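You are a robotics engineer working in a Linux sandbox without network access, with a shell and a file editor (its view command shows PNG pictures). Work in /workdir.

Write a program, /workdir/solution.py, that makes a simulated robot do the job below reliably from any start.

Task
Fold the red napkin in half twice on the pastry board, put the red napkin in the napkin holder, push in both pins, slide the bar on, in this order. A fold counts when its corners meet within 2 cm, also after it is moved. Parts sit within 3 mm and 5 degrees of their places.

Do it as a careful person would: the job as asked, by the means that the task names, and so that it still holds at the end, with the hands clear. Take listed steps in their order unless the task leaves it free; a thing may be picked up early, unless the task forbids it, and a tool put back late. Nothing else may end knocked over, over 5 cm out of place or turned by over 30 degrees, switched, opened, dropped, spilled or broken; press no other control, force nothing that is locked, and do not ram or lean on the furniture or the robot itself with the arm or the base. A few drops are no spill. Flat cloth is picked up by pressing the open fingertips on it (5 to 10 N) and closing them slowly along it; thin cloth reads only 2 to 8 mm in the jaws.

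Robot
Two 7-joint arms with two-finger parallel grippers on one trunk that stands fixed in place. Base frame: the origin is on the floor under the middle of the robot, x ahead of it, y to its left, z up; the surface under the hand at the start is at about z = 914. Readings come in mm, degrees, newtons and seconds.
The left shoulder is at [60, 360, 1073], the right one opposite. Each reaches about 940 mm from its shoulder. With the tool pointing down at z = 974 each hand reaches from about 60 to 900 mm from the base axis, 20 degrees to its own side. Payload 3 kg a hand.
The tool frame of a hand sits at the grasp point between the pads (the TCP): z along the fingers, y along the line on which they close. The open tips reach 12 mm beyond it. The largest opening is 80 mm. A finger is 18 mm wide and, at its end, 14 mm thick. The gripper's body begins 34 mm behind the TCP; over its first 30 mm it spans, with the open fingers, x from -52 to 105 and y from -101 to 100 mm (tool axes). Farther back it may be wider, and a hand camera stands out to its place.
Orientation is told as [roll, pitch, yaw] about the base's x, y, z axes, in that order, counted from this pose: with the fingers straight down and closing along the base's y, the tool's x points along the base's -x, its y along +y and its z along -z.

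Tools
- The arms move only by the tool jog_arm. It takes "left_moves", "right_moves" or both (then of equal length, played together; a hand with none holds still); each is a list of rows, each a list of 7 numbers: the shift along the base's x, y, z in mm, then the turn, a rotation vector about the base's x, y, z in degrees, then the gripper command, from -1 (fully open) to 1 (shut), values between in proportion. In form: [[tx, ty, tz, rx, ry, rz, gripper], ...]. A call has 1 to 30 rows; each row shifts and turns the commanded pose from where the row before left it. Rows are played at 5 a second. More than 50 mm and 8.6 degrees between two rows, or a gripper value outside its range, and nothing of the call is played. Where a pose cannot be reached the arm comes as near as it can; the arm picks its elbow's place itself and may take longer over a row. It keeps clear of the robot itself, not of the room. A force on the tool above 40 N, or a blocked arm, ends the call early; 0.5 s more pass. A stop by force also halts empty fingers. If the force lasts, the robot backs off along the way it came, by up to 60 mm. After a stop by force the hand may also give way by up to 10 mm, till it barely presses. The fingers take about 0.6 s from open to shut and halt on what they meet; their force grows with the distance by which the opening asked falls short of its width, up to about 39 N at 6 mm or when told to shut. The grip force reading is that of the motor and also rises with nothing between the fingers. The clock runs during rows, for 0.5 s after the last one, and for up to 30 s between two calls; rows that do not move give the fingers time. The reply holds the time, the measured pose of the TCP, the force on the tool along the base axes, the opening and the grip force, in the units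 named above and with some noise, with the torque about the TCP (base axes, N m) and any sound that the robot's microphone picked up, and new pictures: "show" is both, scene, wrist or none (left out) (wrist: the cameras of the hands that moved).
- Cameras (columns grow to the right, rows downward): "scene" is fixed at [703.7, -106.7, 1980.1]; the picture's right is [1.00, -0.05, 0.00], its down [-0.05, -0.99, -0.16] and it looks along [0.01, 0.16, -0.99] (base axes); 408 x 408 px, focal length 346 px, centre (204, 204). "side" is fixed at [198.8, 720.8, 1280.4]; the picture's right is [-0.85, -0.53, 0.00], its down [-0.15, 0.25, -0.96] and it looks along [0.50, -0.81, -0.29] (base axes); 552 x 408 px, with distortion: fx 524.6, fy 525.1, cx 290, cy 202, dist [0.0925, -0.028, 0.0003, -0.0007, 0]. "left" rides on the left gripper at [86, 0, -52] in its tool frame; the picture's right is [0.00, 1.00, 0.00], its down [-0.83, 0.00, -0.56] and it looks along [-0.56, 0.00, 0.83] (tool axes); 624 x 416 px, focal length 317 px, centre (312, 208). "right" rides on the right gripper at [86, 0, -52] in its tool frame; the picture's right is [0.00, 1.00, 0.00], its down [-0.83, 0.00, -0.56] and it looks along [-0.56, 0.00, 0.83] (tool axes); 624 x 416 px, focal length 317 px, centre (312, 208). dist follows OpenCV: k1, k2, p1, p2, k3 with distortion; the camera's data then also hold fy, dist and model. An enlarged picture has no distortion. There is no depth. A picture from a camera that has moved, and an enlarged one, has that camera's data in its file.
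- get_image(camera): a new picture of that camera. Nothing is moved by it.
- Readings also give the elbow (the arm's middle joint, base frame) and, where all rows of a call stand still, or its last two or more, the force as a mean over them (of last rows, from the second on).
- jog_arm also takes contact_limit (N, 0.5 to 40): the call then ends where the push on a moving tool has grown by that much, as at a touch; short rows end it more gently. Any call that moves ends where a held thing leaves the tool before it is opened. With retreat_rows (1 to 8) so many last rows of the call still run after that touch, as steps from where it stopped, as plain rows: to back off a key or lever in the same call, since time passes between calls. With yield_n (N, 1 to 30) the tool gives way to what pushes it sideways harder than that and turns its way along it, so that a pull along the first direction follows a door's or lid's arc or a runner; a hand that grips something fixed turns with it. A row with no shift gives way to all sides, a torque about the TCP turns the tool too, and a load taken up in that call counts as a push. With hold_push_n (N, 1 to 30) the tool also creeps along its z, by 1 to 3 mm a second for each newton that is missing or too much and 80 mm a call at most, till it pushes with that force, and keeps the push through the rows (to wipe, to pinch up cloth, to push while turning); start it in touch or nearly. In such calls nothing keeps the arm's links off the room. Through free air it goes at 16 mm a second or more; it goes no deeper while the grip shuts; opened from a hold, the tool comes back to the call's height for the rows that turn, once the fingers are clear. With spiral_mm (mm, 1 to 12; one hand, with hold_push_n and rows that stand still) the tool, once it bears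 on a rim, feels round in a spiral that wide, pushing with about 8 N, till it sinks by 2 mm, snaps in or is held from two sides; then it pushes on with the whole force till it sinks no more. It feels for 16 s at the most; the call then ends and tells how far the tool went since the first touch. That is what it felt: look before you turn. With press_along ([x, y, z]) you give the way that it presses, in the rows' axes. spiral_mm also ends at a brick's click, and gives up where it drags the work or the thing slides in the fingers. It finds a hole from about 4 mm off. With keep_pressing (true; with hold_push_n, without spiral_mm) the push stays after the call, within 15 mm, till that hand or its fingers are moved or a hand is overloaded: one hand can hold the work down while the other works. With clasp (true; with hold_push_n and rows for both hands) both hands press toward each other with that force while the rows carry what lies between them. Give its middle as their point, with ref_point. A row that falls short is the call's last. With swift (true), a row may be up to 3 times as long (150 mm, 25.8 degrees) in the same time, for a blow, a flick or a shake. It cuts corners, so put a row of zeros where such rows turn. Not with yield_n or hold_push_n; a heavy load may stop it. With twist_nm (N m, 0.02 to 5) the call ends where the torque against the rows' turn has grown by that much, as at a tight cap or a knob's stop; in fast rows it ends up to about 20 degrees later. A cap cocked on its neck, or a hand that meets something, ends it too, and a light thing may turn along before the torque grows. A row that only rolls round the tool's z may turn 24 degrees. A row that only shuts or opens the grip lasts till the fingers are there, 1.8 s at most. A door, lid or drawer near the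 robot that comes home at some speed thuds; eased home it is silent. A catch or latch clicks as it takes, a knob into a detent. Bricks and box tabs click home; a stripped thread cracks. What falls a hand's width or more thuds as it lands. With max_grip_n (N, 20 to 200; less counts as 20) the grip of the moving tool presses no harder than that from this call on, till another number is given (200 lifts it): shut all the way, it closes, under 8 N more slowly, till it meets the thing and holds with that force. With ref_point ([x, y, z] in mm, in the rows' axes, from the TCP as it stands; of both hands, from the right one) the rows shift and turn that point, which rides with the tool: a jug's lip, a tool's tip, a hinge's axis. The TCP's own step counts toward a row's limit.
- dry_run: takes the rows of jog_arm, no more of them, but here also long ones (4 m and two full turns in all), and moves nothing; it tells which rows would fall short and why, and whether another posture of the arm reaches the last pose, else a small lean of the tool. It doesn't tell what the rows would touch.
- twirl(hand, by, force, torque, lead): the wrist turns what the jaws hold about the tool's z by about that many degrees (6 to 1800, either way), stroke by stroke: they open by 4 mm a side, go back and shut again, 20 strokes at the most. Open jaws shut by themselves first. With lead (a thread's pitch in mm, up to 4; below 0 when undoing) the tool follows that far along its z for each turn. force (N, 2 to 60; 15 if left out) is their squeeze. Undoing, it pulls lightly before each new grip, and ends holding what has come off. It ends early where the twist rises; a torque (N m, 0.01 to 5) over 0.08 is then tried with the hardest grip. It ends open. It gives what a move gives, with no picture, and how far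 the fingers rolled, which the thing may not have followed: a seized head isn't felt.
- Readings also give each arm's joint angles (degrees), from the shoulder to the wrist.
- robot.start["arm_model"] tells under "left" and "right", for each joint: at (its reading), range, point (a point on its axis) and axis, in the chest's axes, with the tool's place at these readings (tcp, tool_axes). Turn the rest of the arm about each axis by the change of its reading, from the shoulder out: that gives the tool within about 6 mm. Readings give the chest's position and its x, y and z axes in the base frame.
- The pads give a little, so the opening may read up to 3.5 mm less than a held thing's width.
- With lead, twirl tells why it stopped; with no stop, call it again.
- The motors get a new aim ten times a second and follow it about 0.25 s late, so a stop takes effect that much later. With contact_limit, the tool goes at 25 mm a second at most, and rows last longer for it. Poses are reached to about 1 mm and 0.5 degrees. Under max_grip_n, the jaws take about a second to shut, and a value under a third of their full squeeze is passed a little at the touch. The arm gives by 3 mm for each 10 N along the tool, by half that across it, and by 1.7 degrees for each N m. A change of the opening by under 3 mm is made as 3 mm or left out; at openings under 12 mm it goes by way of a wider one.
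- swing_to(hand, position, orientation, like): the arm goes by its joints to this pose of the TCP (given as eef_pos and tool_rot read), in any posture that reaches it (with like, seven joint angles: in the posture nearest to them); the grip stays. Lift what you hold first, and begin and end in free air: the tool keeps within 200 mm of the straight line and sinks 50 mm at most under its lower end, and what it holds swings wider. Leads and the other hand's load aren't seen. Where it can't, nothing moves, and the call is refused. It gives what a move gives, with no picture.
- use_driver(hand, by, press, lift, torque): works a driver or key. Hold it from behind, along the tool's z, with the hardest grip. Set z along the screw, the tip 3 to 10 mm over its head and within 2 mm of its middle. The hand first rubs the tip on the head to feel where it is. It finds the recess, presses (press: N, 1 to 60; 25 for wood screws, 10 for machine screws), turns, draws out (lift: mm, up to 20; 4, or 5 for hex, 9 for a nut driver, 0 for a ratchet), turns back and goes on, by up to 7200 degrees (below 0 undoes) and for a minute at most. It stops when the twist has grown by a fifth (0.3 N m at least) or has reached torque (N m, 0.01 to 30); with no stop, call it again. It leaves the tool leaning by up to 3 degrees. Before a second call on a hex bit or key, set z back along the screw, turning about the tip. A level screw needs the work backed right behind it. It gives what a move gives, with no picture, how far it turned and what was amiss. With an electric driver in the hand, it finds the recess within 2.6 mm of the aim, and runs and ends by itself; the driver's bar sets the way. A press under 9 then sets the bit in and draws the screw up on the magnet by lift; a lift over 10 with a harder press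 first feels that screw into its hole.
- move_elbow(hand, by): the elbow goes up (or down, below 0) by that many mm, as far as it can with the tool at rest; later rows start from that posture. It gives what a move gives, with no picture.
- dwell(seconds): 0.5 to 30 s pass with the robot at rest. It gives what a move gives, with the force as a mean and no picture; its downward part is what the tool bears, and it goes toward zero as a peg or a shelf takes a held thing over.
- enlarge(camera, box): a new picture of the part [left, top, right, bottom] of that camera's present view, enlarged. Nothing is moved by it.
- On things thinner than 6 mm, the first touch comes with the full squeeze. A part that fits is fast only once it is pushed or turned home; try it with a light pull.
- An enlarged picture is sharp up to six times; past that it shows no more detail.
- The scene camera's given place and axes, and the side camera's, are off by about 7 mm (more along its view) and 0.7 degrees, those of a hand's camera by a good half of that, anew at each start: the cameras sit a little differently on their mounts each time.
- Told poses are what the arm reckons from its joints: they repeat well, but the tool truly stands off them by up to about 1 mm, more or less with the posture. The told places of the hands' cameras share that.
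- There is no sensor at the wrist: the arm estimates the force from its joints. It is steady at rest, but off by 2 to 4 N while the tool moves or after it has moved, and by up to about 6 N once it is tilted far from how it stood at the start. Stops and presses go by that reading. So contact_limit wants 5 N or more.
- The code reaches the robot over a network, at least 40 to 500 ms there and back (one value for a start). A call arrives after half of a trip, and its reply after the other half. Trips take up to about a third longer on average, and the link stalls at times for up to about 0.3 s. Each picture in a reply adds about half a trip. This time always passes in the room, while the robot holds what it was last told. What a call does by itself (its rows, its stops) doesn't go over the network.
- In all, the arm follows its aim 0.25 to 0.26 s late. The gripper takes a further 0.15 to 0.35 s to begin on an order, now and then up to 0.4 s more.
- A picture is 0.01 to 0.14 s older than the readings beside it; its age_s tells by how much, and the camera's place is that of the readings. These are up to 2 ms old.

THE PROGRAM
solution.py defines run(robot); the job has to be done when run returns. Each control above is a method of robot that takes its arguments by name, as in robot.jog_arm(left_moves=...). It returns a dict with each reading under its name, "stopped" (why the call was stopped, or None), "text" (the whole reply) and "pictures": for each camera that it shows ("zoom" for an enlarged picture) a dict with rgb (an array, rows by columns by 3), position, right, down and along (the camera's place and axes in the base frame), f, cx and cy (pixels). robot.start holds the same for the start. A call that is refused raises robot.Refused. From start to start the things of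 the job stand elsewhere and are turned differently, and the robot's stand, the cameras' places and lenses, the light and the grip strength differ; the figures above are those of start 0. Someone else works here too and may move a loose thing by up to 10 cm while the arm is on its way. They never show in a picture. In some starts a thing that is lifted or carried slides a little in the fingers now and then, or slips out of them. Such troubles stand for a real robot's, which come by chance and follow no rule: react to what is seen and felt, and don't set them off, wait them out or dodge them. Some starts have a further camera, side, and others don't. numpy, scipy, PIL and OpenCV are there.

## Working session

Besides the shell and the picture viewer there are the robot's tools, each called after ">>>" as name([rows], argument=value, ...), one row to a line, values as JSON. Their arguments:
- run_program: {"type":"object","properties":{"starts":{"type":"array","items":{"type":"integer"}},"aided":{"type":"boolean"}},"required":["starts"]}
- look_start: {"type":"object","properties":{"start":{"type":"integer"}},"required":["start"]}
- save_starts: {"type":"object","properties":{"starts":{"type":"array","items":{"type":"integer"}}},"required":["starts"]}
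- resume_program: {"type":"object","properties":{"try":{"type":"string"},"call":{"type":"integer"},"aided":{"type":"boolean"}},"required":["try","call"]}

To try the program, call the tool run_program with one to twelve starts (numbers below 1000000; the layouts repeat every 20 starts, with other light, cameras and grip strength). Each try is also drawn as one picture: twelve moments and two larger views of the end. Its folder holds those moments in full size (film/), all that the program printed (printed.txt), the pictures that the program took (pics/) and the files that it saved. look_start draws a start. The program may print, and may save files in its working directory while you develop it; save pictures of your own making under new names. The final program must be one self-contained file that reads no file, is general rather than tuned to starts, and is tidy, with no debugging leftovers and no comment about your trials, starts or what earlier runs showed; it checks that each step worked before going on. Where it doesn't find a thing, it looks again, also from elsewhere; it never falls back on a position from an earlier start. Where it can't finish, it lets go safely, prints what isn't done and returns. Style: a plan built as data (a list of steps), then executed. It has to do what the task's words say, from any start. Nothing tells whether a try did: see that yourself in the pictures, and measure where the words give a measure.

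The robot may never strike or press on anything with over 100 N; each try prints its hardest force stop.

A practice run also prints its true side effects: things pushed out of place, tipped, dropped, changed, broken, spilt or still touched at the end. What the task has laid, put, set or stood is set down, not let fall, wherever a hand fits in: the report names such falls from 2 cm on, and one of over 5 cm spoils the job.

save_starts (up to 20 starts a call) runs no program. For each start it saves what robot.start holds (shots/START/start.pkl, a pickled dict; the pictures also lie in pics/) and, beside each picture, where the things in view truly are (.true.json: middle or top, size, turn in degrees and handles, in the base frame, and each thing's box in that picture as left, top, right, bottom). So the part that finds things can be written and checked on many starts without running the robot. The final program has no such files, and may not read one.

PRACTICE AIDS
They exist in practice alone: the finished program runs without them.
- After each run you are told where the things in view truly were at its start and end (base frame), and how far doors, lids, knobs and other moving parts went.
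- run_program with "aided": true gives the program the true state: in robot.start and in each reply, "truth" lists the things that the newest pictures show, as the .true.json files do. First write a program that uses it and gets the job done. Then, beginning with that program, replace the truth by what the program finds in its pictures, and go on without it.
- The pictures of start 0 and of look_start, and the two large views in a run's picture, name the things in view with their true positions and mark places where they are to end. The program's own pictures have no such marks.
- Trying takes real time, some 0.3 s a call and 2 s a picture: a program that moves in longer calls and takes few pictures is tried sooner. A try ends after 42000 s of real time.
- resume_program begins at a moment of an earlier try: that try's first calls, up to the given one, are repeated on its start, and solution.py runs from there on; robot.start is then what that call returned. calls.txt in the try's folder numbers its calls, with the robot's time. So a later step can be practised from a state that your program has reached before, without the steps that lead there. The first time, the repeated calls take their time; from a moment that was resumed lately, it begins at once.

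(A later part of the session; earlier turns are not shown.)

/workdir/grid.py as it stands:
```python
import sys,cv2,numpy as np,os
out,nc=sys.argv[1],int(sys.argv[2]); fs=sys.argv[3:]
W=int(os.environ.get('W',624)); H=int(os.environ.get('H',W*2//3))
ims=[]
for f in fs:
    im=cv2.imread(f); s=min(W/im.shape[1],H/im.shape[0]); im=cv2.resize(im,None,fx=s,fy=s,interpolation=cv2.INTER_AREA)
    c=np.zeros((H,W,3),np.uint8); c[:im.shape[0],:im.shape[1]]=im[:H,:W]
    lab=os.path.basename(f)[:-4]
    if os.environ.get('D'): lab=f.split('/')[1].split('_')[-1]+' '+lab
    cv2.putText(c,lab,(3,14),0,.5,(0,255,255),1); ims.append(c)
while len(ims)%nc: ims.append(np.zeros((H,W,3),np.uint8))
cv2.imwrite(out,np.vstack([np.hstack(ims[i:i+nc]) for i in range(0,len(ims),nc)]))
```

```bash
cd /workdir && cat src/3_vision.py src/5_parts.py src/6_plan.py
```

```text
# ---------------------------------------------------------------- pictures

def tones(rgb):
    """Redness, yellowness and lightness of each pixel, as logarithms."""
    r, g, b = np.log(cv2.GaussianBlur(rgb.astype(np.float32), (0, 0), 0.8) + 4).transpose(2, 0, 1)
    return np.dstack([r - g, g - b, r])


def stone_tone(rgb):
    """The tones of the counter in a picture; all colours are judged against them."""
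    t = tones(rgb).reshape(-1, 3)
    t = t[(t[:, 0] < 0.35) & (t[:, 1] > -0.05) & (t[:, 1] < 0.38) & (t[:, 2] > 3.9)]
    if len(t) < 1000:
        raise Failed("the counter is not in view")
    return np.median(t, 0)


class View:
    """A hand camera's picture, with the camera's place corrected for its mount."""

    def __init__(self, picture, pose, gap, mount=np.zeros(6), stone=np.zeros(3)):
        self.f = vec(picture["f"], picture.get("fy", picture["f"]))
        self.middle = vec(picture["cx"], picture["cy"]) - 0.5
        self.rgb = np.ascontiguousarray(picture["rgb"])
        if "dist" in picture:
            lens = np.vstack([np.c_[np.diag(self.f), self.middle], Z])
            self.rgb = cv2.undistort(self.rgb, lens, vec(*picture["dist"]))
        self.told = (vec(*picture["position"]),
                     np.array([picture[k] for k in ("right", "down", "along")], float).T)
        self.set_mount(mount)
        self.tones = (tones(self.rgb) - stone).astype(np.float32)
        self.clear = np.ones(self.rgb.shape[:2], np.uint8)
        finger = [(-3, 14), (16, 14), (-3, -12), (5, -40), (36, -40)]
        for side in (-1, 1):
            body = np.array([(x, side * (gap / 2 + y), z) for y, z in finger for x in (-11, 11)])
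            shape = self.pixel(pose[0] + body @ pose[1].T).astype(np.int32)
            cv2.fillConvexPoly(self.clear, cv2.convexHull(shape), 0)

    def set_mount(self, mount):
        eye, axes = self.told
        self.eye, self.axes = eye + axes @ mount[:3], axes @ turn(mount[3:])

    def pixel(self, points):
        d = (points - self.eye) @ self.axes
        return self.middle + self.f * d[..., :2] / np.maximum(d[..., 2:], 1)

    def point(self, pixels, z):
        d = (pixels - self.middle) / self.f @ self.axes[:, :2].T + self.axes[:, 2]
        return self.eye + d * (z - self.eye[2]) / d[..., 2:]

    def sample(self, points):
        """The tones at a grid of points, and which of them the camera sees."""
        u, v = self.pixel(points).astype(np.float32).transpose(2, 0, 1)
        return (cv2.remap(self.tones, u, v, cv2.INTER_LINEAR, borderMode=cv2.BORDER_REPLICATE),
                cv2.remap(self.clear, u, v, cv2.INTER_NEAREST) > 0)


class Map:
    """A level rectangle as seen from straight above, each spot taken from the nearest view."""

    def __init__(self, views, area, cell=1.0):
        self.cell = cell
        along, across = np.meshgrid(np.arange(-area.length / 2, area.length / 2, cell),
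                                    np.arange(-area.width / 2, area.width / 2, cell))
        self.points = area.point(along[..., None], across[..., None])
        merged = np.zeros(self.points.shape, np.float32)
        nearest = np.full(along.shape, np.inf)
        for view in views:
            colour, seen = view.sample(self.points)
            distance = np.where(seen, np.linalg.norm(self.points - view.eye, axis=2), np.inf)
            merged = np.where((distance < nearest)[..., None], colour, merged)
            nearest = np.minimum(distance, nearest)
        self.seen = np.isfinite(nearest)
        self.red, self.yellow, self.light = cv2.split(merged)


def morph(mask, operation, size):
    disc = cv2.getStructuringElement(cv2.MORPH_ELLIPSE, (size, size))
    return cv2.morphologyEx(mask.astype(np.uint8), operation, disc) > 0


def patches(mask, least):
    """The connected parts of a mask with at least so many cells, largest first."""
    _, labels, stats, _ = cv2.connectedComponentsWithStats(mask.astype(np.uint8))
    sizes = stats[1:, cv2.CC_STAT_AREA]
    return [labels == k + 1 for k in np.argsort(-sizes)[:20] if sizes[k] >= least]


def peaks(score, least, count, apart=9):
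    """Rows and columns of the highest local maxima."""
    top = (score >= cv2.dilate(score, np.ones((apart, apart)))) & (score > least)
    cells = np.argwhere(top)[np.argsort(-score[top])[:count]]
    return cells[:, 0], cells[:, 1]


def worktop(z):
    """The stretch of counter that the arms can work on."""
    return Rect(vec(765, 0, z), 0, 510, 1300)


def matching_pixels(a, b):
    """Pairs of pixels at which two views show the same speck on the counter."""
    half, search = 14, 16
    maps = [Map([view], worktop(COUNTER + 4)) for view in (a, b)]
    detail = [cv2.GaussianBlur(m.light - m.red, (0, 0), 1.2)
              - cv2.GaussianBlur(m.light - m.red, (0, 0), 7) for m in maps]
    both = cv2.erode((maps[0].seen & maps[1].seen).astype(np.uint8), np.ones((41, 41)))
    wide = half + search
    both = np.pad(both[wide:-wide, wide:-wide], wide)
    specks = cv2.goodFeaturesToTrack(detail[0], 250, 0.002, 14, mask=both, blockSize=9)
    pairs = []
    for x, y in [] if specks is None else specks[:, 0].astype(int):
        score = cv2.matchTemplate(detail[1][y - wide:y + wide + 1, x - wide:x + wide + 1],
                                  detail[0][y - half:y + half + 1, x - half:x + half + 1],
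                                  cv2.TM_CCOEFF_NORMED)
        j, i = np.unravel_index(score.argmax(), score.shape)
        if score[j, i] > 0.8 and 0 < i < 2 * search and 0 < j < 2 * search:
            fine = [(p - r) / (2 * (p - 2 * q + r) - 1e-9)
                    for p, q, r in (score[j, i - 1:i + 2], score[j - 1:j + 2, i])]
            spot = maps[0].points[y, x]
            pairs.append([a.pixel(spot), b.pixel(spot + at(vec(i, j) - search + fine, 0))])
    return np.reshape(pairs, (-1, 2, 2))


def triangulate(a, in_a, b, in_b):
    """Where two views' rays through pairs of pixels pass closest, and by how much they miss."""
    low, high = [(a.point(in_a, z) - b.point(in_b, z))[:, :2] for z in (COUNTER, COUNTER + 1)]
    rate = high - low
    height = -(low * rate).sum(1, keepdims=True) / ((rate * rate).sum(1, keepdims=True) + 5e-4)
    return a.point(in_a, COUNTER + height), low + rate * height


def fit_mount(views):
    """The shift and turn of a camera on its mount that make its views agree."""
    pairs = [(a, b, matching_pixels(a, b)) for a, b in itertools.combinations(views, 2)]
    if sum(len(pixels) for _, _, pixels in pairs) < 40:
        raise Failed("the hand camera's views have too little in common")

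    def misfit(mount):
        for view in views:
            view.set_mount(mount)
        errors = [0.3 * mount / vec(4, 4, 4, 0.4, 0.4, 0.4)]
        for a, b, pixels in pairs:
            points, miss = triangulate(a, pixels[:, 0], b, pixels[:, 1])
            errors += [miss.ravel(), 0.2 * np.tanh((points[:, 2] - COUNTER) / 3)]
        return np.concatenate(errors)

    return least_squares(misfit, np.zeros(6), loss="soft_l1", f_scale=0.4).x


# ---------------------------------------------------------------- finding things

def yellowish(top):
    """Wood and brass, as against cloth, steel and stone. Shade makes everything yellower."""
    return top.yellow > np.clip(0.14 - 0.14 * top.light, 0.07, 0.27)


def red_checks(top):
    return morph(top.seen & (top.red - top.yellow > 0.45), cv2.MORPH_OPEN, 5)


def dyed_cloth(top):
    """The napkin's red and pink stripes, where they are lit well enough to tell from stone."""
    dyed = (top.red - 1.3 * top.yellow > 0.13) & (top.yellow < 0.07) & (top.light > -1.3)
    return morph(dyed & top.seen, cv2.MORPH_OPEN, 5) | red_checks(top)


def find_board(views):
    top = Map(views, worktop(BOARD_TOP))
    wood = top.seen & yellowish(top) & (top.yellow - top.red > 0.02) & (top.light > -0.9)
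    wood = morph(wood, cv2.MORPH_OPEN, 7)
    for part in patches(morph(wood | dyed_cloth(top), cv2.MORPH_CLOSE, 5), 30000):
        if np.any(part & wood):
            board = bounding_rect(top.points[part & wood])
            if max(abs(board.length - BOARD_SIZE), abs(board.width - BOARD_SIZE)) < 16:
                return Rect(board.centre, board.yaw, BOARD_SIZE, BOARD_SIZE)
    raise Failed("the pastry board is not in full view")


def napkin_outline(views, board):
    """Points on the napkin's visible edge, as it lies on the board."""
    top = Map(views, Rect(board.point(0, 0, 2), board.yaw, BOARD_SIZE + 220, BOARD_SIZE + 220))
    checks = red_checks(top)
    plain = (top.seen & ~yellowish(top) & (board.margin(top.points) > 6)
             & (cv2.distanceTransform(np.uint8(~checks), cv2.DIST_L2, 3) < 50))
    cloth = morph(morph(dyed_cloth(top) | plain, cv2.MORPH_CLOSE, 3), cv2.MORPH_OPEN, 3)
    parts = [part for part in patches(cloth, 2000) if np.count_nonzero(part & checks) > 400]
    if not parts:
        raise Failed("the napkin is not in view")
    contours, _ = cv2.findContours(np.uint8(parts[0]), cv2.RETR_EXTERNAL, cv2.CHAIN_APPROX_NONE)
    x, y = max(contours, key=len)[:, 0].T
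    visible = morph(top.seen, cv2.MORPH_ERODE, 5)[y, x]
    if not visible.any():
        raise Failed("the napkin's edge is not in view")
    return top.points[y[visible], x[visible]]


def napkin_rect(outline, yaw):
    """The rectangle along whose sides most of an outline runs."""
    box = bounding_rect(outline, yaw)

    def rect(p):
        return Rect(box.point(p[0], p[1]), box.yaw + p[2], box.length + p[3], box.width + p[4])

    return rect(least_squares(lambda p: np.r_[rect(p).margin(outline), 0.1 * p], np.zeros(5),
                              loss="cauchy", f_scale=3).x)


def find_checks(views, near, yaw):
    """The field of red checks on the folded napkin. Its centre is their centre of area."""
    top = Map(views, Rect(near, yaw, 440, 440))
    checks = morph(red_checks(top), cv2.MORPH_OPEN, 7)
    fields = patches(morph(checks, cv2.MORPH_DILATE, 37), 10000)
    if not fields:
        raise Failed("the napkin is not in view")
    points = top.points[checks & fields[0]]
    return bounding_rect(points, yaw)._replace(centre=points.mean(0))


def napkin_corner(outline, guess, out_a, out_b):
    """Where the two edges meet that face out_a and out_b, near a guess."""
    near = outline[np.linalg.norm((outline - guess)[:, :2], axis=1) < 50]
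    if len(near) < 20:
        raise Failed("the napkin's corner is not where it was")
    tip = near[np.argmax(near @ (out_a + out_b))]
    if norm((tip - guess)[:2]) > 42:
        raise Failed("the napkin's corner is not where it was")
    near = outline[np.linalg.norm(outline - tip, axis=1) < 28] - tip
    return tip + sum(out * np.percentile(near @ out, 92) for out in (out_a, out_b))


def ring_kernel(cell, *bands):
    """A filter that adds up weighted means over (inner radius, outer radius, weight) bands."""
    n = math.ceil(max(band[1] for band in bands) / cell) + 1
    radius = np.hypot(*np.mgrid[-n:n + 1, -n:n + 1])
    kernel = np.zeros(radius.shape)
    for inner, outer, weight in bands:
        band = np.clip(np.minimum(radius - inner / cell, outer / cell - radius) + 0.5, 0, 1)
        kernel += weight * band / band.sum()
    return kernel


def find_rings(views, area, cell):
    """Middles of the brass rings in an area, the clearest first."""
    top = Map(views, area, cell)
    brass = np.clip((top.yellow - top.red - 0.05) / 0.3, 0, 1) * top.seen
    score = cv2.filter2D(brass, -1, ring_kernel(cell, (5, 8, 1), (8, 11, -1)))
    score = cv2.GaussianBlur(score, (0, 0), 0.7 / cell)
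    return top.points[peaks(score, 0.25, 12, round(24 / cell))]


def find_holder(views, area=worktop(HOLDER_TOP), cell=1.0):
    """The holder's floor, with u along the line through its two sockets."""
    for a, b in itertools.combinations(find_rings(views, area, cell), 2):
        if abs(norm(a - b) - PIN_SPACING) < 7:
            holder = Rect(at((a + b) / 2, HOLDER_FLOOR), wrap(heading(b - a), 180),
                          HOLDER_INSIDE, HOLDER_INSIDE)
            walls = [Map(views, Rect(p, holder.yaw, 10, 180), 2) for p in (a, b)]
            redness = [np.median(wall.red[wall.seen]) for wall in walls]
            if min(redness) > -0.05 and max(redness) > 0.12:    # glare may bleach one wall
                return holder
    raise Failed("the napkin holder's sockets are not in view")


def brass_streaks(view):
    """The pixels of each patch of brass in a view."""
    red, yellow, light = cv2.split(view.tones)
    brass = (yellow - 0.5 * red > 0.42) & (light > -1.9) & (view.clear > 0)
    brass = morph(morph(brass, cv2.MORPH_CLOSE, 5), cv2.MORPH_OPEN, 3)
    return [np.argwhere(part)[:, ::-1].astype(float) for part in patches(brass, 60)]


def fit_silhouette(view, corners, count, contrast):
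    """Fit a convex body to a picture. Gives its parameters and the mean contrast along its edge.

    corners(parameters) are the body's points; contrast compares the tones inside and outside.
    """
    image = cv2.GaussianBlur(view.tones, (0, 0), 0.8)

    def misfit(parameters):
        hull = cv2.convexHull(view.pixel(corners(parameters)).astype(np.float32))[:, 0]
        sides = np.roll(hull, -1, 0) - hull
        lengths = np.linalg.norm(sides, axis=1) + 1e-6
        ends = np.cumsum(lengths)
        way = (np.arange(400) + 0.5) / 400 * ends[-1]
        k = np.searchsorted(ends, way)
        edge = hull[k] + sides[k] * (1 - (ends[k] - way) / lengths[k])[:, None]
        out = sides[k][:, ::-1] * [1, -1] / lengths[k][:, None]
        u, v = np.float32([edge - 2 * out, edge + 2 * out]).transpose(2, 0, 1)
        seen = cv2.remap(view.clear, u, v, cv2.INTER_NEAREST).all(0)
        return -float(np.mean(contrast(*cv2.remap(image, u, v, cv2.INTER_LINEAR)) * seen))

    simplex = np.vstack([np.zeros(count), np.eye(count)])
    best = minimize(misfit, simplex[0], method="Nelder-Mead",
                    options=dict(initial_simplex=simplex, xatol=0.03, fatol=1e-4))
    return best.x, -best.fun


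def brass_contrast(inside, outside):
    return np.tanh((inside - outside) @ vec(-0.5, 1, 0) / 0.4)


def any_contrast(inside, outside):
    return np.tanh(np.linalg.norm((inside - outside) * vec(1.5, 1.5, 1), axis=-1) / 0.4)


def upright_pins(view, ground, height):
    """Feet of the pins that stand so high above a level."""
    rim = np.array([toward(a) for a in range(0, 360, 20)])
    body = np.vstack([rim * PIN_RADIUS, rim * PIN_RADIUS + Z * (height - 1),
                      rim * (PIN_RADIUS - 1) + Z * height])
    feet = []
    for pixels in brass_streaks(view):
        low, high = view.point(pixels, ground), view.point(pixels, ground + height)
        away = unit(at(low.mean(0) - view.eye, 0))
        by_foot = ((low - view.eye) @ away).min() + PIN_RADIUS
        by_head = ((high - view.eye) @ away).max() - PIN_RADIUS
        guess = at(view.eye + away * by_head, ground)
        if abs(by_foot - by_head) < 10 and worktop(ground).margin(guess) > 0:
            p, contrast = fit_silhouette(view, lambda p: guess + at(p, 0) + body, 2, brass_contrast)
< truncated lines 321-392 >
....centre, BOARD_TOP))


# ---------------------------------------------------------------- the pins and the bar

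CARRY = COUNTER + 34    # the height at which a part's underside clears what lies on the counter
PIN_HOLD = 45           # from a pin's foot to the TCP
BAR_HOLD = 15           # from the bar's underside to the TCP
PIN_SHOWING = PIN_LENGTH - SOCKET_DEPTH
LEFT_SPOTS = [(700, 350), (620, 450), (790, 430), (600, 290), (790, 250), (690, 530)]
OTHER_SPOTS = [(680, 120), (680, -80), (660, -260), (660, -420), (830, 60), (830, -200)]


def relay(job):
    """A spot on the board that both hands reach."""
    return job.board.point(70 - BOARD_SIZE / 2)


def socket(job, end):
    return at(job.holder.point(end * PIN_SPACING / 2), HOLDER_TOP)


def search(job, spots, z, finder):
    """Hold the nearer hand over one spot after another till finder(hand) gives something."""
    for spot in spots:
        hand, p = LEFT if spot[1] > 0 else RIGHT, at(spot, z)
        job.arms.opening[hand] = 80
        with suppress(Failed):
            job.arms.move({hand: (p, reaching(hand, p + 40 * X, -90 * SIDE[hand])),
                           OTHER[hand]: aside(OTHER[hand])})
            return hand, finder(hand)
    raise Failed("the part is nowhere to be seen")


def nearest(points, p, within, name):
    best = min(points, key=lambda q: norm((q - p)[:2]), default=None)
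    if best is None or norm((best - p)[:2]) > within:
        raise Failed(f"{name} is not where it should be")
    return best


def exact_socket(view, guess):
    return nearest(find_rings([view], Rect(guess, 0, 40, 40), 0.2), guess, 8, "the socket")


def lower(job, hand, z, limit=7, step=2):
    """Go down toward a height till something is met. Gives the height that is reached."""
    arms = job.arms
    arms.attempt({hand: (at(arms.aim[hand][0], z), None)}, step, contact_limit=limit)
    return arms.pos(hand)[2]


def check_width(job, hand, width):
    if not width - 3.5 < job.arms.gap(hand) < width + 2:
        raise Failed(f"the part is not in the {hand} hand")


def take(job, hand, width, z):
    """Shut the fingers on a part and lift it."""
    job.arms.jaws([hand], 0)
    check_width(job, hand, width)
    job.arms.move({hand: (at(job.arms.aim[hand][0], z), None)}, step=12)


def let_go(job, hand, rise):
    job.arms.jaws([hand], max(32, job.arms.gap(hand) + 10))
    job.arms.shift({hand: rise * Z}, step=20)


def set_on_board(job, hand, hold):
    """Set down at the relay spot a part whose underside is so far below the TCP."""
    arms, spot, width = job.arms, relay(job), job.arms.gap(hand)
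    arms.move({hand: (at(spot, arms.aim[hand][0][2]), tool(job.board.yaw - 90 * SIDE[hand]))}, 30)
    arms.move({hand: (spot + (hold + 9) * Z, None)}, step=15)
    check_width(job, hand, width)
    lower(job, hand, COUNTER + hold - 4, limit=8)
    let_go(job, hand, 45)


def grip_pin(job, hand, foot, height):
    """Home in on an upright pin, take it by its top and lift it clear."""
    arms, top = job.arms, foot[2] + height
    arms.opening[hand] = 32
    for _ in range(4):
        arms.move({hand: (at(foot, top + 32), tool(-90 * SIDE[hand]))})
        feet = upright_pins(job.view(hand), foot[2], height)
        guess, foot = foot, nearest(feet, foot, 150, "the pin")
        if norm(foot - guess) < 8:
            break
    arms.move({hand: (at(foot, top + 17), None)}, step=20)
    arms.settle([hand])
    arms.move({hand: (at(foot, top - PIN_LENGTH + PIN_HOLD), None)}, step=15)
    take(job, hand, 2 * PIN_RADIUS, CARRY + PIN_HOLD)


def look_for_lying_pin(job, hand):
    views = []
    for by in (-35, 70):
        job.arms.shift({hand: by * X})
        views.append(job.view(hand))
    return lying_pin(*views)


def reach_down(job, hand, spot, axes, opening):
    """Bring the open fingertips down beside a lying pin. Tells whether they got low enough."""
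    arms, drop = job.arms, tip_drop(axes, opening)
    arms.opening[hand] = opening
    arms.move({hand: (spot + 75 * Z, axes)})
    arms.move({hand: (spot + (drop + 26) * Z, None)}, step=20)
    arms.settle([hand])
    tips = lower(job, hand, spot[2] + drop - 14, step=3) - drop
    arms.move({hand: (arms.pos(hand) + 0.7 * Z, None)})
    return tips < spot[2] + 2


def bring_lying_pin(job, hand, pin):
    """Take a lying pin by its ends, beside whatever it has rolled against, to the board."""
    yaw = wrap(pin.yaw, 180) - 90 * SIDE[hand]
    for beside in (0, 7, -7):
        if reach_down(job, hand, pin.point(0, beside), reaching(hand, pin.centre, yaw), 68):
            take(job, hand, PIN_LENGTH, CARRY + TIP)
            return set_on_board(job, hand, TIP)
    raise Failed("the fingers do not get down to the pin")


def stand_up_pin(job, hand, pin):
    """Take a lying pin by one end and swing the hand till the pin stands near the board's edge."""
    arms, side, lean = job.arms, SIDE[hand], 12
    yaw = wrap(pin.yaw + 110 * side, 180) - 110 * side
    if not reach_down(job, hand, pin.centre - 22 * toward(yaw), tool(yaw, lean), 28):
        raise Failed("the fingers do not get down to the pin")
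    take(job, hand, 2 * PIN_RADIUS, BOARD_TOP + 30)
    spot = job.board.point(25 - BOARD_SIZE / 2, 40 * side)
    arms.move({hand: (spot + 30 * Z, tool(180, lean))})
    arms.move({hand: (spot + 58 * Z, tool(180, lean - 45))})
    arms.move({hand: (spot + 62 * Z, tool(180, lean - 90))})
    arms.settle([hand])
    lower(job, hand, BOARD_TOP + 38, limit=6, step=1)
    arms.jaws([hand], 32)
    arms.move({hand: (spot + vec(-25, 0, 56), spot + vec(-25, 0, 120), None)}, step=15)
    arms.move({hand: (spot + 130 * Z, tool(180))})
    arms.move({hand: (spot + 130 * Z, tool(-90 * side))})


def recover_pin(job):
    """Stand a pin that got away on the board again. Tells whether there was one."""
    for _ in range(3):
        if any(upright_pins(view, BOARD_TOP, PIN_LENGTH) for view in look_at_board(job)):
            return True
        try:
            hand, pin = search(job, [job.stray, *OTHER_SPOTS, *LEFT_SPOTS], 1060,
                               partial(look_for_lying_pin, job))
        except Failed:
            return False
        job.stray = relay(job)
        if job.board.margin(pin.centre) > 35 and norm(pin.centre - job.stray) < 60:
            stand_up_pin(job, hand, pin)
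        else:
            bring_lying_pin(job, hand, pin)
    return True


def fetch_pin(job):
    """The left hand draws a pin from the block and stands it on the board."""
    if job.stray is not None and recover_pin(job):
        return
    height = PIN_LENGTH - BLOCK_DEPTH
    hand, foot = search(job, LEFT_SPOTS, 1100, lambda h: nearest(
        upright_pins(job.view(h), BLOCK_TOP, height), relay(job), 800, "the pin"))
    grip_pin(job, hand, foot, height)
    set_on_board(job, hand, PIN_HOLD)


def insert_pin(job, end):
    """The right hand takes the pin from the board and feeds it into a socket."""
    arms, rim, goal = job.arms, HOLDER_TOP + PIN_HOLD, socket(job, end)
    arms.move({LEFT: aside(LEFT), RIGHT: (at(relay(job) - 100 * Y, 1040), tool(90))})
    grip_pin(job, RIGHT, relay(job), PIN_LENGTH)
    for _ in range(3):
        arms.move({RIGHT: (at(goal, rim + 28), None)}, step=30)
        view, guess = job.view(RIGHT), goal
        rings = find_rings([view], Rect(guess, 0, 240, 240), 1.0)
        goal = exact_socket(view, nearest(rings, guess, 112, "the socket"))
        if norm(goal - guess) < 8:
            break
    arms.move({RIGHT: (at(goal, rim + 6), None)}, step=15)
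    arms.settle([RIGHT])
    check_width(job, RIGHT, 2 * PIN_RADIUS)
    if lower(job, RIGHT, rim - SOCKET_DEPTH + 2) > rim - 5:
        arms.feel_in(RIGHT)
    if arms.pos(RIGHT)[2] > rim - 1.2:
        raise Failed("the pin does not enter its socket")
    let_go(job, RIGHT, 45)


def pin_stands(job, end):
    """Whether a pin stands in the near (-1) or the far socket."""
    feet = upright_pins(look_for_holder(job), HOLDER_TOP, PIN_SHOWING)
    return any(norm(foot - socket(job, end)) < 10 for foot in feet)


def push_pin_home(job, end):
    """Press on the pin's head with shut fingers; their height tells whether it is home."""
    arms, head = job.arms, socket(job, end) + PIN_SHOWING * Z
    arms.opening[RIGHT] = 0
    arms.move({RIGHT: (head + (TIP + 20) * Z, tool(90))})
    proud = lower(job, RIGHT, head[2] + TIP - 12, limit=26, step=3) - TIP - head[2]
    arms.shift({RIGHT: 40 * Z})
    if not -5 < proud < 2:
        raise Failed(f"the pin's head is {proud:.0f} mm from its place")


def grip_bar(job, hand, bar, yaw):
    arms = job.arms
    arms.opening[hand] = 32
    arms.move({hand: (bar.centre + 60 * Z, tool(yaw))})
    arms.move({hand: (bar.centre + 38 * Z, None)})
    arms.settle([hand])
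    z = bar.centre[2] + BAR_HOLD
    if lower(job, hand, z, limit=10, step=5) > z + 5:
        raise Failed("the fingers do not get round the bar")
    take(job, hand, BAR_WIDTH, max(CARRY + BAR_HOLD, z + 20))


def fetch_bar(job):
    """Lay the bar across the board."""
    arms, spots, levels = job.arms, LEFT_SPOTS, [COUNTER]
    if job.stray is not None:
        look_at_board(job)
        spots, levels = [job.stray, *OTHER_SPOTS, *spots], [COUNTER, BOARD_TOP, HOLDER_TOP]

    def close_look(hand):
        bar = find_bar(job.view(hand), levels)
        for _ in range(3):
            across = wrap(bar.yaw + 90 + 45 * SIDE[hand], 180) - 45 * SIDE[hand]
            p = bar.centre - 30 * toward(across) + 125 * Z
            arms.move({hand: (p, reaching(hand, p, across))})
            guess, bar = bar, find_bar(job.view(hand), levels, bar.centre)
            if norm(bar.centre - guess.centre) < 15:
                return bar
        raise Failed("the bar is not where it seemed to be")

    hand, bar = search(job, spots, 1120, close_look)
    if norm(bar.centre - relay(job)) > 20 or abs(wrap(bar.yaw - 90, 180)) > 15:
        grip_bar(job, hand, bar, wrap(bar.yaw + 60 * SIDE[hand], 180) - 60 * SIDE[hand])
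        set_on_board(job, hand, BAR_HOLD)


def slide_bar_on(job):
    """The right hand takes the bar from the board and lowers it over both pins.

    Bar and pins are each seen a quarter turn before the hand's pose at them, so that what is
    left of the camera's error cancels.
    """
    arms, spot, home = job.arms, relay(job), HOLDER_TOP + BAR_HOLD
    above = home + PIN_SHOWING + 10
    arms.opening[RIGHT] = 32
    arms.move({LEFT: aside(LEFT), RIGHT: (at(spot - 120 * Y, 1040), tool(50))})
    arms.move({RIGHT: (spot + vec(-35, 0, BAR_HEIGHT + 68), tool(0))})
    bar = bar_on_board(job.view(RIGHT), spot)
    grip_bar(job, RIGHT, bar, wrap(bar.yaw - 90, 180) + 90)
    arms.move({RIGHT: (at(bar.centre - 30 * Y, above), at(job.holder.point(0, -40), above),
                       tool(job.holder.yaw + 90))}, step=30)
    view = job.view(RIGHT)
    job.holder = find_holder([view])
    near, far = [exact_socket(view, socket(job, end)) for end in (-1, 1)]
    arms.move({RIGHT: (at((near + far) / 2, above - 2), tool(heading(far - near) + 180))})
    arms.settle([RIGHT])
    check_width(job, RIGHT, BAR_WIDTH)
    if lower(job, RIGHT, home - 4, limit=9) > home + 4:
        arms.feel_in(RIGHT)
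    if arms.pos(RIGHT)[2] > home + 12:
        raise Failed("the bar does not slide down the pins")
    let_go(job, RIGHT, 60)


def bar_is_on(job):
    job.arms.opening[RIGHT] = 80
    job.arms.move({RIGHT: (at(job.holder.point(0, -30), 1095), tool(90)), LEFT: aside(LEFT)})
    view = job.view(RIGHT)
    face = Rect(at(job.holder.centre, HOLDER_TOP + BAR_HEIGHT), job.holder.yaw, BAR_LENGTH,
                BAR_WIDTH)
    return bar_likeness(view, face) > 2


def stand_clear(job):
    job.arms.opening.update(dict.fromkeys(HANDS, 80))
    job.arms.move({h: aside(h) for h in HANDS})


# ---------------------------------------------------------------- the plan

class Step(NamedTuple):
    """Actions to run in turn, and again if one fails or the goal is not seen to be reached."""
    name: str
    actions: list
    goal: Optional[Callable] = None
    tries: int = 3
    mend: list = []     # what is done before a further try


PLAN = [
    Step("calibrate the hand cameras", [calibrate]),
    Step("lay the napkin square on the board", [square_up], lies_square),
    Step("fold the napkin in half", [fold_once, survey, smooth_corners, smooth_corners2],
         partial(measures, length=0.5, width=1), mend=[square_up]),
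    Step("turn the napkin", [turn_strip], lies_lengthwise),
    Step("fold the napkin in half again", [fold_again, survey, press_crease, smooth_top],
         partial(measures, length=0.5, width=0.5), mend=[turn_strip]),
    Step("turn the napkin's crease toward the holder", [survey, turn_square]),
    Step("put the napkin in the holder", [survey, look_for_holder, carry_napkin]),
    Step("centre the napkin in the holder", [centre_napkin], centred_in_holder),
    Step("put in the far pin", [fetch_pin, partial(insert_pin, end=1)],
         partial(pin_stands, end=1), tries=6),
    Step("push the far pin home", [look_for_holder, partial(push_pin_home, end=1)]),
    Step("put in the near pin", [fetch_pin, partial(insert_pin, end=-1)],
         partial(pin_stands, end=-1), tries=6),
    Step("push the near pin home", [look_for_holder, partial(push_pin_home, end=-1)]),
    Step("slide the bar on", [fetch_bar, slide_bar_on], bar_is_on, tries=6),
    Step("take the hands away", [stand_clear]),
]


def back_off(job):
    """Set down whatever is held, let go and raise the hands."""
    arms = job.arms
    for hand in HANDS:
        gap = arms.gap(hand)
        if arms.opening[hand] == 0:
            job.stray = arms.pos(hand)
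        if arms.holds(hand) and gap > 6.5:
            hold = PIN_HOLD if gap < 12 else BAR_HOLD
            with suppress(Failed):
                arms.move({hand: (at(arms.pos(hand), HOLDER_TOP + 65), None)}, step=10)
                set_on_board(job, hand, hold)
            job.stray = arms.pos(hand)
        if arms.holds(hand):
            lower(job, hand, COUNTER + TIP, step=4)
        arms.jaws([hand], min(80, arms.gap(hand) + 30))
        arms.attempt({hand: (at(arms.pos(hand), max(arms.pos(hand)[2], 1040)), None)})


def carry_out(job, step):
    """Tells whether the step's goal was reached."""
    job.stray = None
    for job.attempt in range(step.tries + 1):
        try:
            if step.goal and step.goal(job):
                return True
            if job.attempt < step.tries:
                for action in (step.mend if job.attempt else []) + step.actions:
                    action(job)
                if not step.goal:
                    return True
        except (Failed, job.robot.Refused) as trouble:
            print(f"{step.name}: {trouble}")
            back_off(job)
    return False


def run(robot):
    job = Job(robot)
    for number, step in enumerate(PLAN):
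        if not carry_out(job, step):
            print("Not done:", "; ".join(left.name for left in PLAN[number:]))
            return
    print("Done.")
```

```bash
cd /workdir && cat dev/spy.py build.py dev/res.py dev/top.py dev/vary0.py dev/vary19.py; ls runs | tail -30
```

```text
# ======== practice harness
import time, pickle, traceback, sys
np.set_printoptions(precision=1, suppress=True, linewidth=250)
_LOG = open("log.txt", "w")
def log(*a): print(*a, file=_LOG, flush=True)
def _s(v): return ','.join(f"{x:.1f}".rstrip('0').rstrip('.') for x in v)
def _r(r): return None if r is None else f"[{_s(r.centre[:2])} yaw {r.yaw:.1f} {r.length:.0f}x{r.width:.0f}]"
class Spy:
    def __init__(s, r):
        s.r = r; s.Refused = r.Refused; s.n = 0; s.tag = 'x'; s.seen = {}; s.start = r.start
        if 'left_eef_pos' not in s.start: s.start = r.dwell(seconds=.5)
        s.cams = r.start.get('pictures', {}); s.note(r.start)
    def note(s, L):
        T = {}
        for t in L.get('truth') or []:
            n = t['name']
            if n == 'red napkin': T[n] = ' '.join(_s(c) for c in t['own_corners']) + f" top {t['top_z']} open {t['lies_open']}"; s.nap = t
            elif n in ('brass pin', 'weight bar', 'pin block', 'bottle stopper'): T[n] = T.get(n, '') + f"{_s(t['centre'])} y{t['yaw']} t{t['tilt']}; "
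            elif n in ('pastry board', 'napkin holder') and 'top' in t: T[n] = f"{_s(t['top'])} y{t['yaw']}"
        for n, v in T.items():
            if s.seen.get(n) != v: log('      T', n, v)
        s.seen.update(T)
    def get_image(s, **k):
        s.n += 1; L = s.last = s.r.get_image(**k); s.note(L); return L
    def __getattr__(s, name):
        def call(**k):
            s.n += 1; t = time.time(); L = getattr(s.r, name)(**k)
            hs = [h for h in HANDS if h + '_moves' in k] or HANDS
            if 'left_eef_pos' in L:
                log(f"  #{s.n} t={L['t']:.1f}/{time.time()-t:.0f}", *[f"| {h[0]} {_s(L[h+'_eef_pos'])} r{_s(np.round(L[h+'_tool_rot']))} F{_s(L[h+'_contact_force'])} g{L[h+'_finger_gap']}" for h in hs], {a: b for a, b in k.items() if 'moves' not in a} or '', L['stopped'] or '')
            for ln in L['text'].splitlines():
                if not ln.startswith(('t:', 'left_', 'right_', 'chest', 'left joints allow', 'right joints allow', 'stops so far', 'hardest press')): log('   >>', ln[:260])
            if s.tag in PROBE and hasattr(s, 'nap') and name == 'jog_arm' and (L['right_finger_gap'] < 20 or s.shut):
                s.get_image(camera='right'); O = np.array(s.nap['own_corners']); log('PROBE', L['right_finger_gap'], ' '.join(_s(c) for c in (O - O[2])))
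            s.shut = L.get('right_finger_gap', 80) < 20
            return L
        return call
    def shot(s, name, job):
        cam = 'side' if 'side' in s.cams else 'scene'
        if cam not in s.cams: return s.get_image(camera='scene')
        p = s.cams[cam]; c = job.napkin.centre; e = max(job.napkin.length, job.napkin.width) / 2 + 25
        d = np.array([[c[0] + x, c[1] + y, z] for x in (-e, e) for y in (-e, e) for z in (920, 960)]) - p['position']; z = d @ p['along']
        uv = np.c_[p['cx'] + p['f'] * (d @ p['right']) / z, p['cy'] + p['f'] * (d @ p['down']) / z]; h, w = p['rgb'].shape[:2]
        box = [int(x) for x in (*np.clip(uv.min(0), 0, [w - 20, h - 20]), *np.clip(uv.max(0), 20, [w, h]))]
        s.n += 1; L = s.r.enlarge(camera=cam, box=box); s.note(L)
        cv2.imwrite(f's_{name}.png', L['pictures']['zoom']['rgb'][:, :, ::-1])
_view = Job.view
def _v(job, hand):
    v = _view(job, hand); s = job.robot; name = f"v{s.n:03d}_{s.tag}_{hand[0]}"; log('    view', name)
    cv2.imwrite(name + '.png', v.rgb[:, :, ::-1])
    pickle.dump(dict(args=(s.last['pictures'][hand], job.arms.pose(hand), job.arms.gap(hand), job.mount[hand], job.stone[hand]), truth=s.last.get('truth'), board=job.board and tuple(job.board), holder=job.holder and tuple(job.holder)), open(name + '.pkl', 'wb'))
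    return v
Job.view = _v
def _trace(name):
    f = globals()[name]
    def g(*a, **k):
        try: r = f(*a, **k)
        except Failed as e: log('    ?', name, 'FAILED', e); raise
        log('    =', name, _r(r) if isinstance(r, Rect) else np.round(r, 1).tolist() if r is not None else None); return r
    globals()[name] = g
for _n in TRACE: _trace(_n)
def _wrap(action):
    name = getattr(action, '__name__', None) or action.func.__name__
    def g(job):
        s = job.robot; s.tag = name; log('ACT', name); _save(job)
        try:
            r = action(job)
            if isinstance(r, (bool, np.bool_)): log('GOAL', name, r, _r(job.napkin))
            return r
        except Exception as e: log('FAIL', name, repr(e), '' if isinstance(e, Failed) else traceback.format_exc()); raise
        finally:
            if name in SHOTS and job.napkin is not None and hasattr(s, 'nap'):
                s.shot(name, job); O = np.array(s.nap['own_corners'])
                D = np.linalg.norm(O[:, None] - O, axis=2)
                log('RES', name, f"03 {_s(O[0]-O[3])} 12 {_s(O[1]-O[2])}" if D.max() > 100 else f"spread {D.max():.0f} " + ' '.join(_s(c) for c in (O - O[2])))
    return g
_carry = carry_out
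def _save(job):
    pickle.dump({k: (('R',) + tuple(v) if isinstance(v, Rect) else v) for k, v in vars(job).items() if k not in ('robot', 'arms', 'surveyed')}, open(f'state_{job.robot.n}.pkl', 'wb'))
def carry_out(job, step):
    log('STEP', step.name, 'call', job.robot.n)
    return _carry(job, step._replace(actions=[_wrap(a) for a in step.actions], mend=[_wrap(a) for a in step.mend], goal=step.goal and _wrap(step.goal)))
_run = run
def run(robot):
    global PLAN
    B = [t['top'] for t in robot.start.get('truth') or [] if t['name'] == 'pastry board' and 'top' in t]
    key = int(np.argmin(np.linalg.norm(np.array([(809,14),(807,-32),(792,6),(743,17),(716,43),(730,24),(807,-38),(784,-22),(794,11),(714,13),(730,17),(736,26),(786,19),(763,-20),(817,-31),(754,20),(787,7),(742,14),(775,18),(768,18)]) - B[0][:2], axis=1))) if B else 0
    t0 = time.time(); VARY(key)
    if STATE:
        init = Job.__init__
        def again(job, r):
            init(job, r); vars(job).update({k: Rect(*v[1:]) if isinstance(v, tuple) and v[0] == 'R' else v for k, v in pickle.loads(STATE).items()})
        Job.__init__ = again
    PLAN = globals().get('TEST') or PLAN[FIRST:LAST]
    _run(Spy(robot)); log('END real', round(time.time() - t0))
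"""build.py final | dev [first last [statefile]]"""
import sys,glob
src=''.join(open(f).read() for f in sorted(glob.glob('/workdir/src/[0-9]_*.py')))
a=sys.argv[1:]
if a[0]=='dev':
    st=open(a[3],'rb').read() if len(a)>3 else None
    src+=f"\n\nFIRST,LAST,STATE={a[1] if len(a)>1 else 0},{a[2] if len(a)>2 else 99},{st!r}\n"+open('/workdir/dev/vary.py').read()+open('/workdir/dev/spy.py').read()
compile(src,'solution.py','exec'); open('/workdir/solution.py','w').write(src); print(len(src.splitlines()),'lines')
import re,glob,sys
for d in sorted(glob.glob(sys.argv[1])):
    o=[]
    for l in open(d+'/log.txt'):
        w=l.split()
        if l.startswith('VARY'): o.append(' '.join(w[1:]))
        elif l.startswith('FAIL'): o.append('FAIL '+l.split('(')[1][1:22])
        elif l.startswith('RES') and (len(sys.argv)<3 or w[1] in sys.argv[2:]):
            n=''.join(x[0] for x in w[1].split('_'))
            o.append(f"{n} {w[3]} {w[5]}" if w[2]=='03' else f"{n} [{w[3]}] {w[4]} {w[5]} {w[7]}")
    print(d[5:].replace('_start','/'),' | '.join(o))
exec(open('/workdir/dev/lib.py').read())
def top_img(views,c,size=(360,360),z=930,cell=0.7):
    a,b=np.meshgrid(np.arange(size[1]/2,-size[1]/2,-cell),np.arange(size[0]/2,-size[0]/2,-cell))
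    P=np.dstack([c[0]+b,c[1]+a,np.full(a.shape,z)])
    out=np.zeros(P.shape,np.uint8); best=np.full(a.shape,np.inf)
    for v in views:
        u,w=v.pixel(P).astype(np.float32).transpose(2,0,1)
        im=cv2.remap(v.rgb,u,w,cv2.INTER_CUBIC); seen=cv2.remap(np.ones(v.rgb.shape[:2],np.uint8) if len(views)==1 else v.clear,u,w,cv2.INTER_NEAREST)>0
        d=np.where(seen,np.linalg.norm(P-v.eye,axis=2),np.inf); out[d<best]=im[d<best]; best=np.minimum(best,d)
    out=np.clip(out*(200/np.percentile(out,98)),0,255).astype(np.uint8)[:,:,::-1].copy()
    for v in views:
        for t in true(v,'red napkin','own_corners'):
            for k,p in enumerate(t['own_corners']):
                q=(int((c[1]+size[1]/2-p[1])/cell),int((c[0]+size[0]/2-p[0])/cell))
                cv2.circle(out,q,2,[(255,0,0),(0,255,0),(0,255,255),(255,0,255)][k],-1)
    cv2.putText(out,views[0].name,(2,12),0,.45,(255,255,255),1)
    return out
def sheet(ims,n,f='v/g.png'):
    while len(ims)%n: ims.append(ims[0]*0)
    cv2.imwrite(f,np.vstack([np.hstack(ims[i:i+n]) for i in range(0,len(ims),n)]))
def surveys(d,size=(340,340),cell=0.8,pat=('survey','measures','lies_')):
    fs=[f for f in sorted(glob.glob(d+'/v*.pkl')) if any(p in f for p in pat)]; ims=[]
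    for a,b in zip(fs[::2],fs[1::2]):
        vs=[load(a),load(b)]; ims.append(top_img(vs,true(vs[0],'red napkin')[0]['centre'],size,cell=cell))
    return ims
SHOTS=['fold_once','smooth_corners','turn_strip','fold_again','smooth_top','carry_napkin','centre_napkin']
PROBE=[]
TRACE=['fit_mount','find_board','napkin_rect','napkin_corner','find_holder','upright_pins','exact_socket','find_bar','bar_on_board','lying_pin','find_checks']
def VARY(key): pass
SHOTS=['fold_once','smooth_corners','smooth_corners2','turn_strip','fold_again','press_crease','smooth_top','turn_square','carry_napkin','centre_napkin']
PROBE=[]
TRACE=['fit_mount','find_board','napkin_rect','napkin_corner','find_holder','upright_pins','exact_socket','find_bar','bar_on_board','lying_pin','find_checks']
def VARY(key):
    global BITE1,BITE2
    k=[0,1,3,4,7,9,11,13,14,15,17,19].index(key)
    BITE1=[27,31,36][k%3]; BITE2=[42,36][k%2]
    log('VARY',BITE1,BITE2)
016_start35
016_start36
016_start38
016_start39
017_start36
018_start20
018_start21
018_start23
018_start24
018_start27
018_start29
018_start31
018_start33
018_start34
018_start35
018_start37
018_start39
019_start20
019_start21
019_start23
019_start24
019_start27
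019_start29
019_start31
019_start33
019_start34
019_start35
019_start37
019_start39
020_start29
```

```bash
cd /workdir && grep -E "RES|FAIL|T red" runs/020_start29/log.txt; ls runs/020_start29; D=1 W=520 python3 grid.py v/g.png 3 runs/020_start29/s_a{0,1,2,3}.png runs/020_start29/s_one.png runs/020_start29/s_comb_u.png
```

```text
      T red napkin 587,76,934 871,78,938 877,87,927 582,81,927 top 938.0 open 0.51
      T red napkin 479,80,1005 736,85,938 742,94,927 461,74,979 top 1005.0 open 0.47
      T red napkin 596,80,1051 736,85,938 742,94,927 577,74,1030 top 1051.0 open 0.3
      T red napkin 596,79,1051 736,85,938 742,94,927 579,75,1030 top 1051.0 open 0.3
      T red napkin 667,87,1002 736,85,938 742,94,927 646,81,980 top 1002.0 open 0.27
      T red napkin 667,87,1001 736,85,938 742,94,927 646,81,979 top 1001.0 open 0.27
      T red napkin 706,87,955 734,85,938 741,93,927 688,85,933 top 955.0 open 0.25
      T red napkin 706,87,955 734,85,938 741,93,927 688,85,932 top 955.0 open 0.25
      T red napkin 747,88,935 737,87,934 741,94,927 743,93,945 top 950.0 open 0.25
RES one spread 18 6,-6,8 -4,-7,7 0,0,0 2,-1,18
      T red napkin 748,89,930 738,89,930 740,94,927 745,97,935 top 947.0 open 0.27
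RES comb_u spread 12 8,-5,3 -2,-5,3 0,0,0 5,3,8
calls.txt
film
film.png
log.txt
pics
printed.txt
solution.py
state_0.pkl
state_23.pkl
state_26.pkl
v014_one_r.pkl
v014_one_r.png
v017_one_r.pkl
v017_one_r.png
v020_one_r.pkl
v020_one_r.png
v025_survey_l.pkl
v025_survey_l.png
v026_survey_r.pkl
v026_survey_r.png[ WARN:0@0.011] global loadsave.cpp:275 findDecoder imread_('runs/020_start29/s_a0.png'): can't open/read file: check file path/integrity
Traceback (most recent call last):
  File "/workdir/grid.py", line 6, in <module>
    im=cv2.imread(f); s=min(W/im.shape[1],H/im.shape[0]); im=cv2.resize(im,None,fx=s,fy=s,interpolation=cv2.INTER_AREA)
                              ^^^^^^^^
AttributeError: 'NoneType' object has no attribute 'shape'
```

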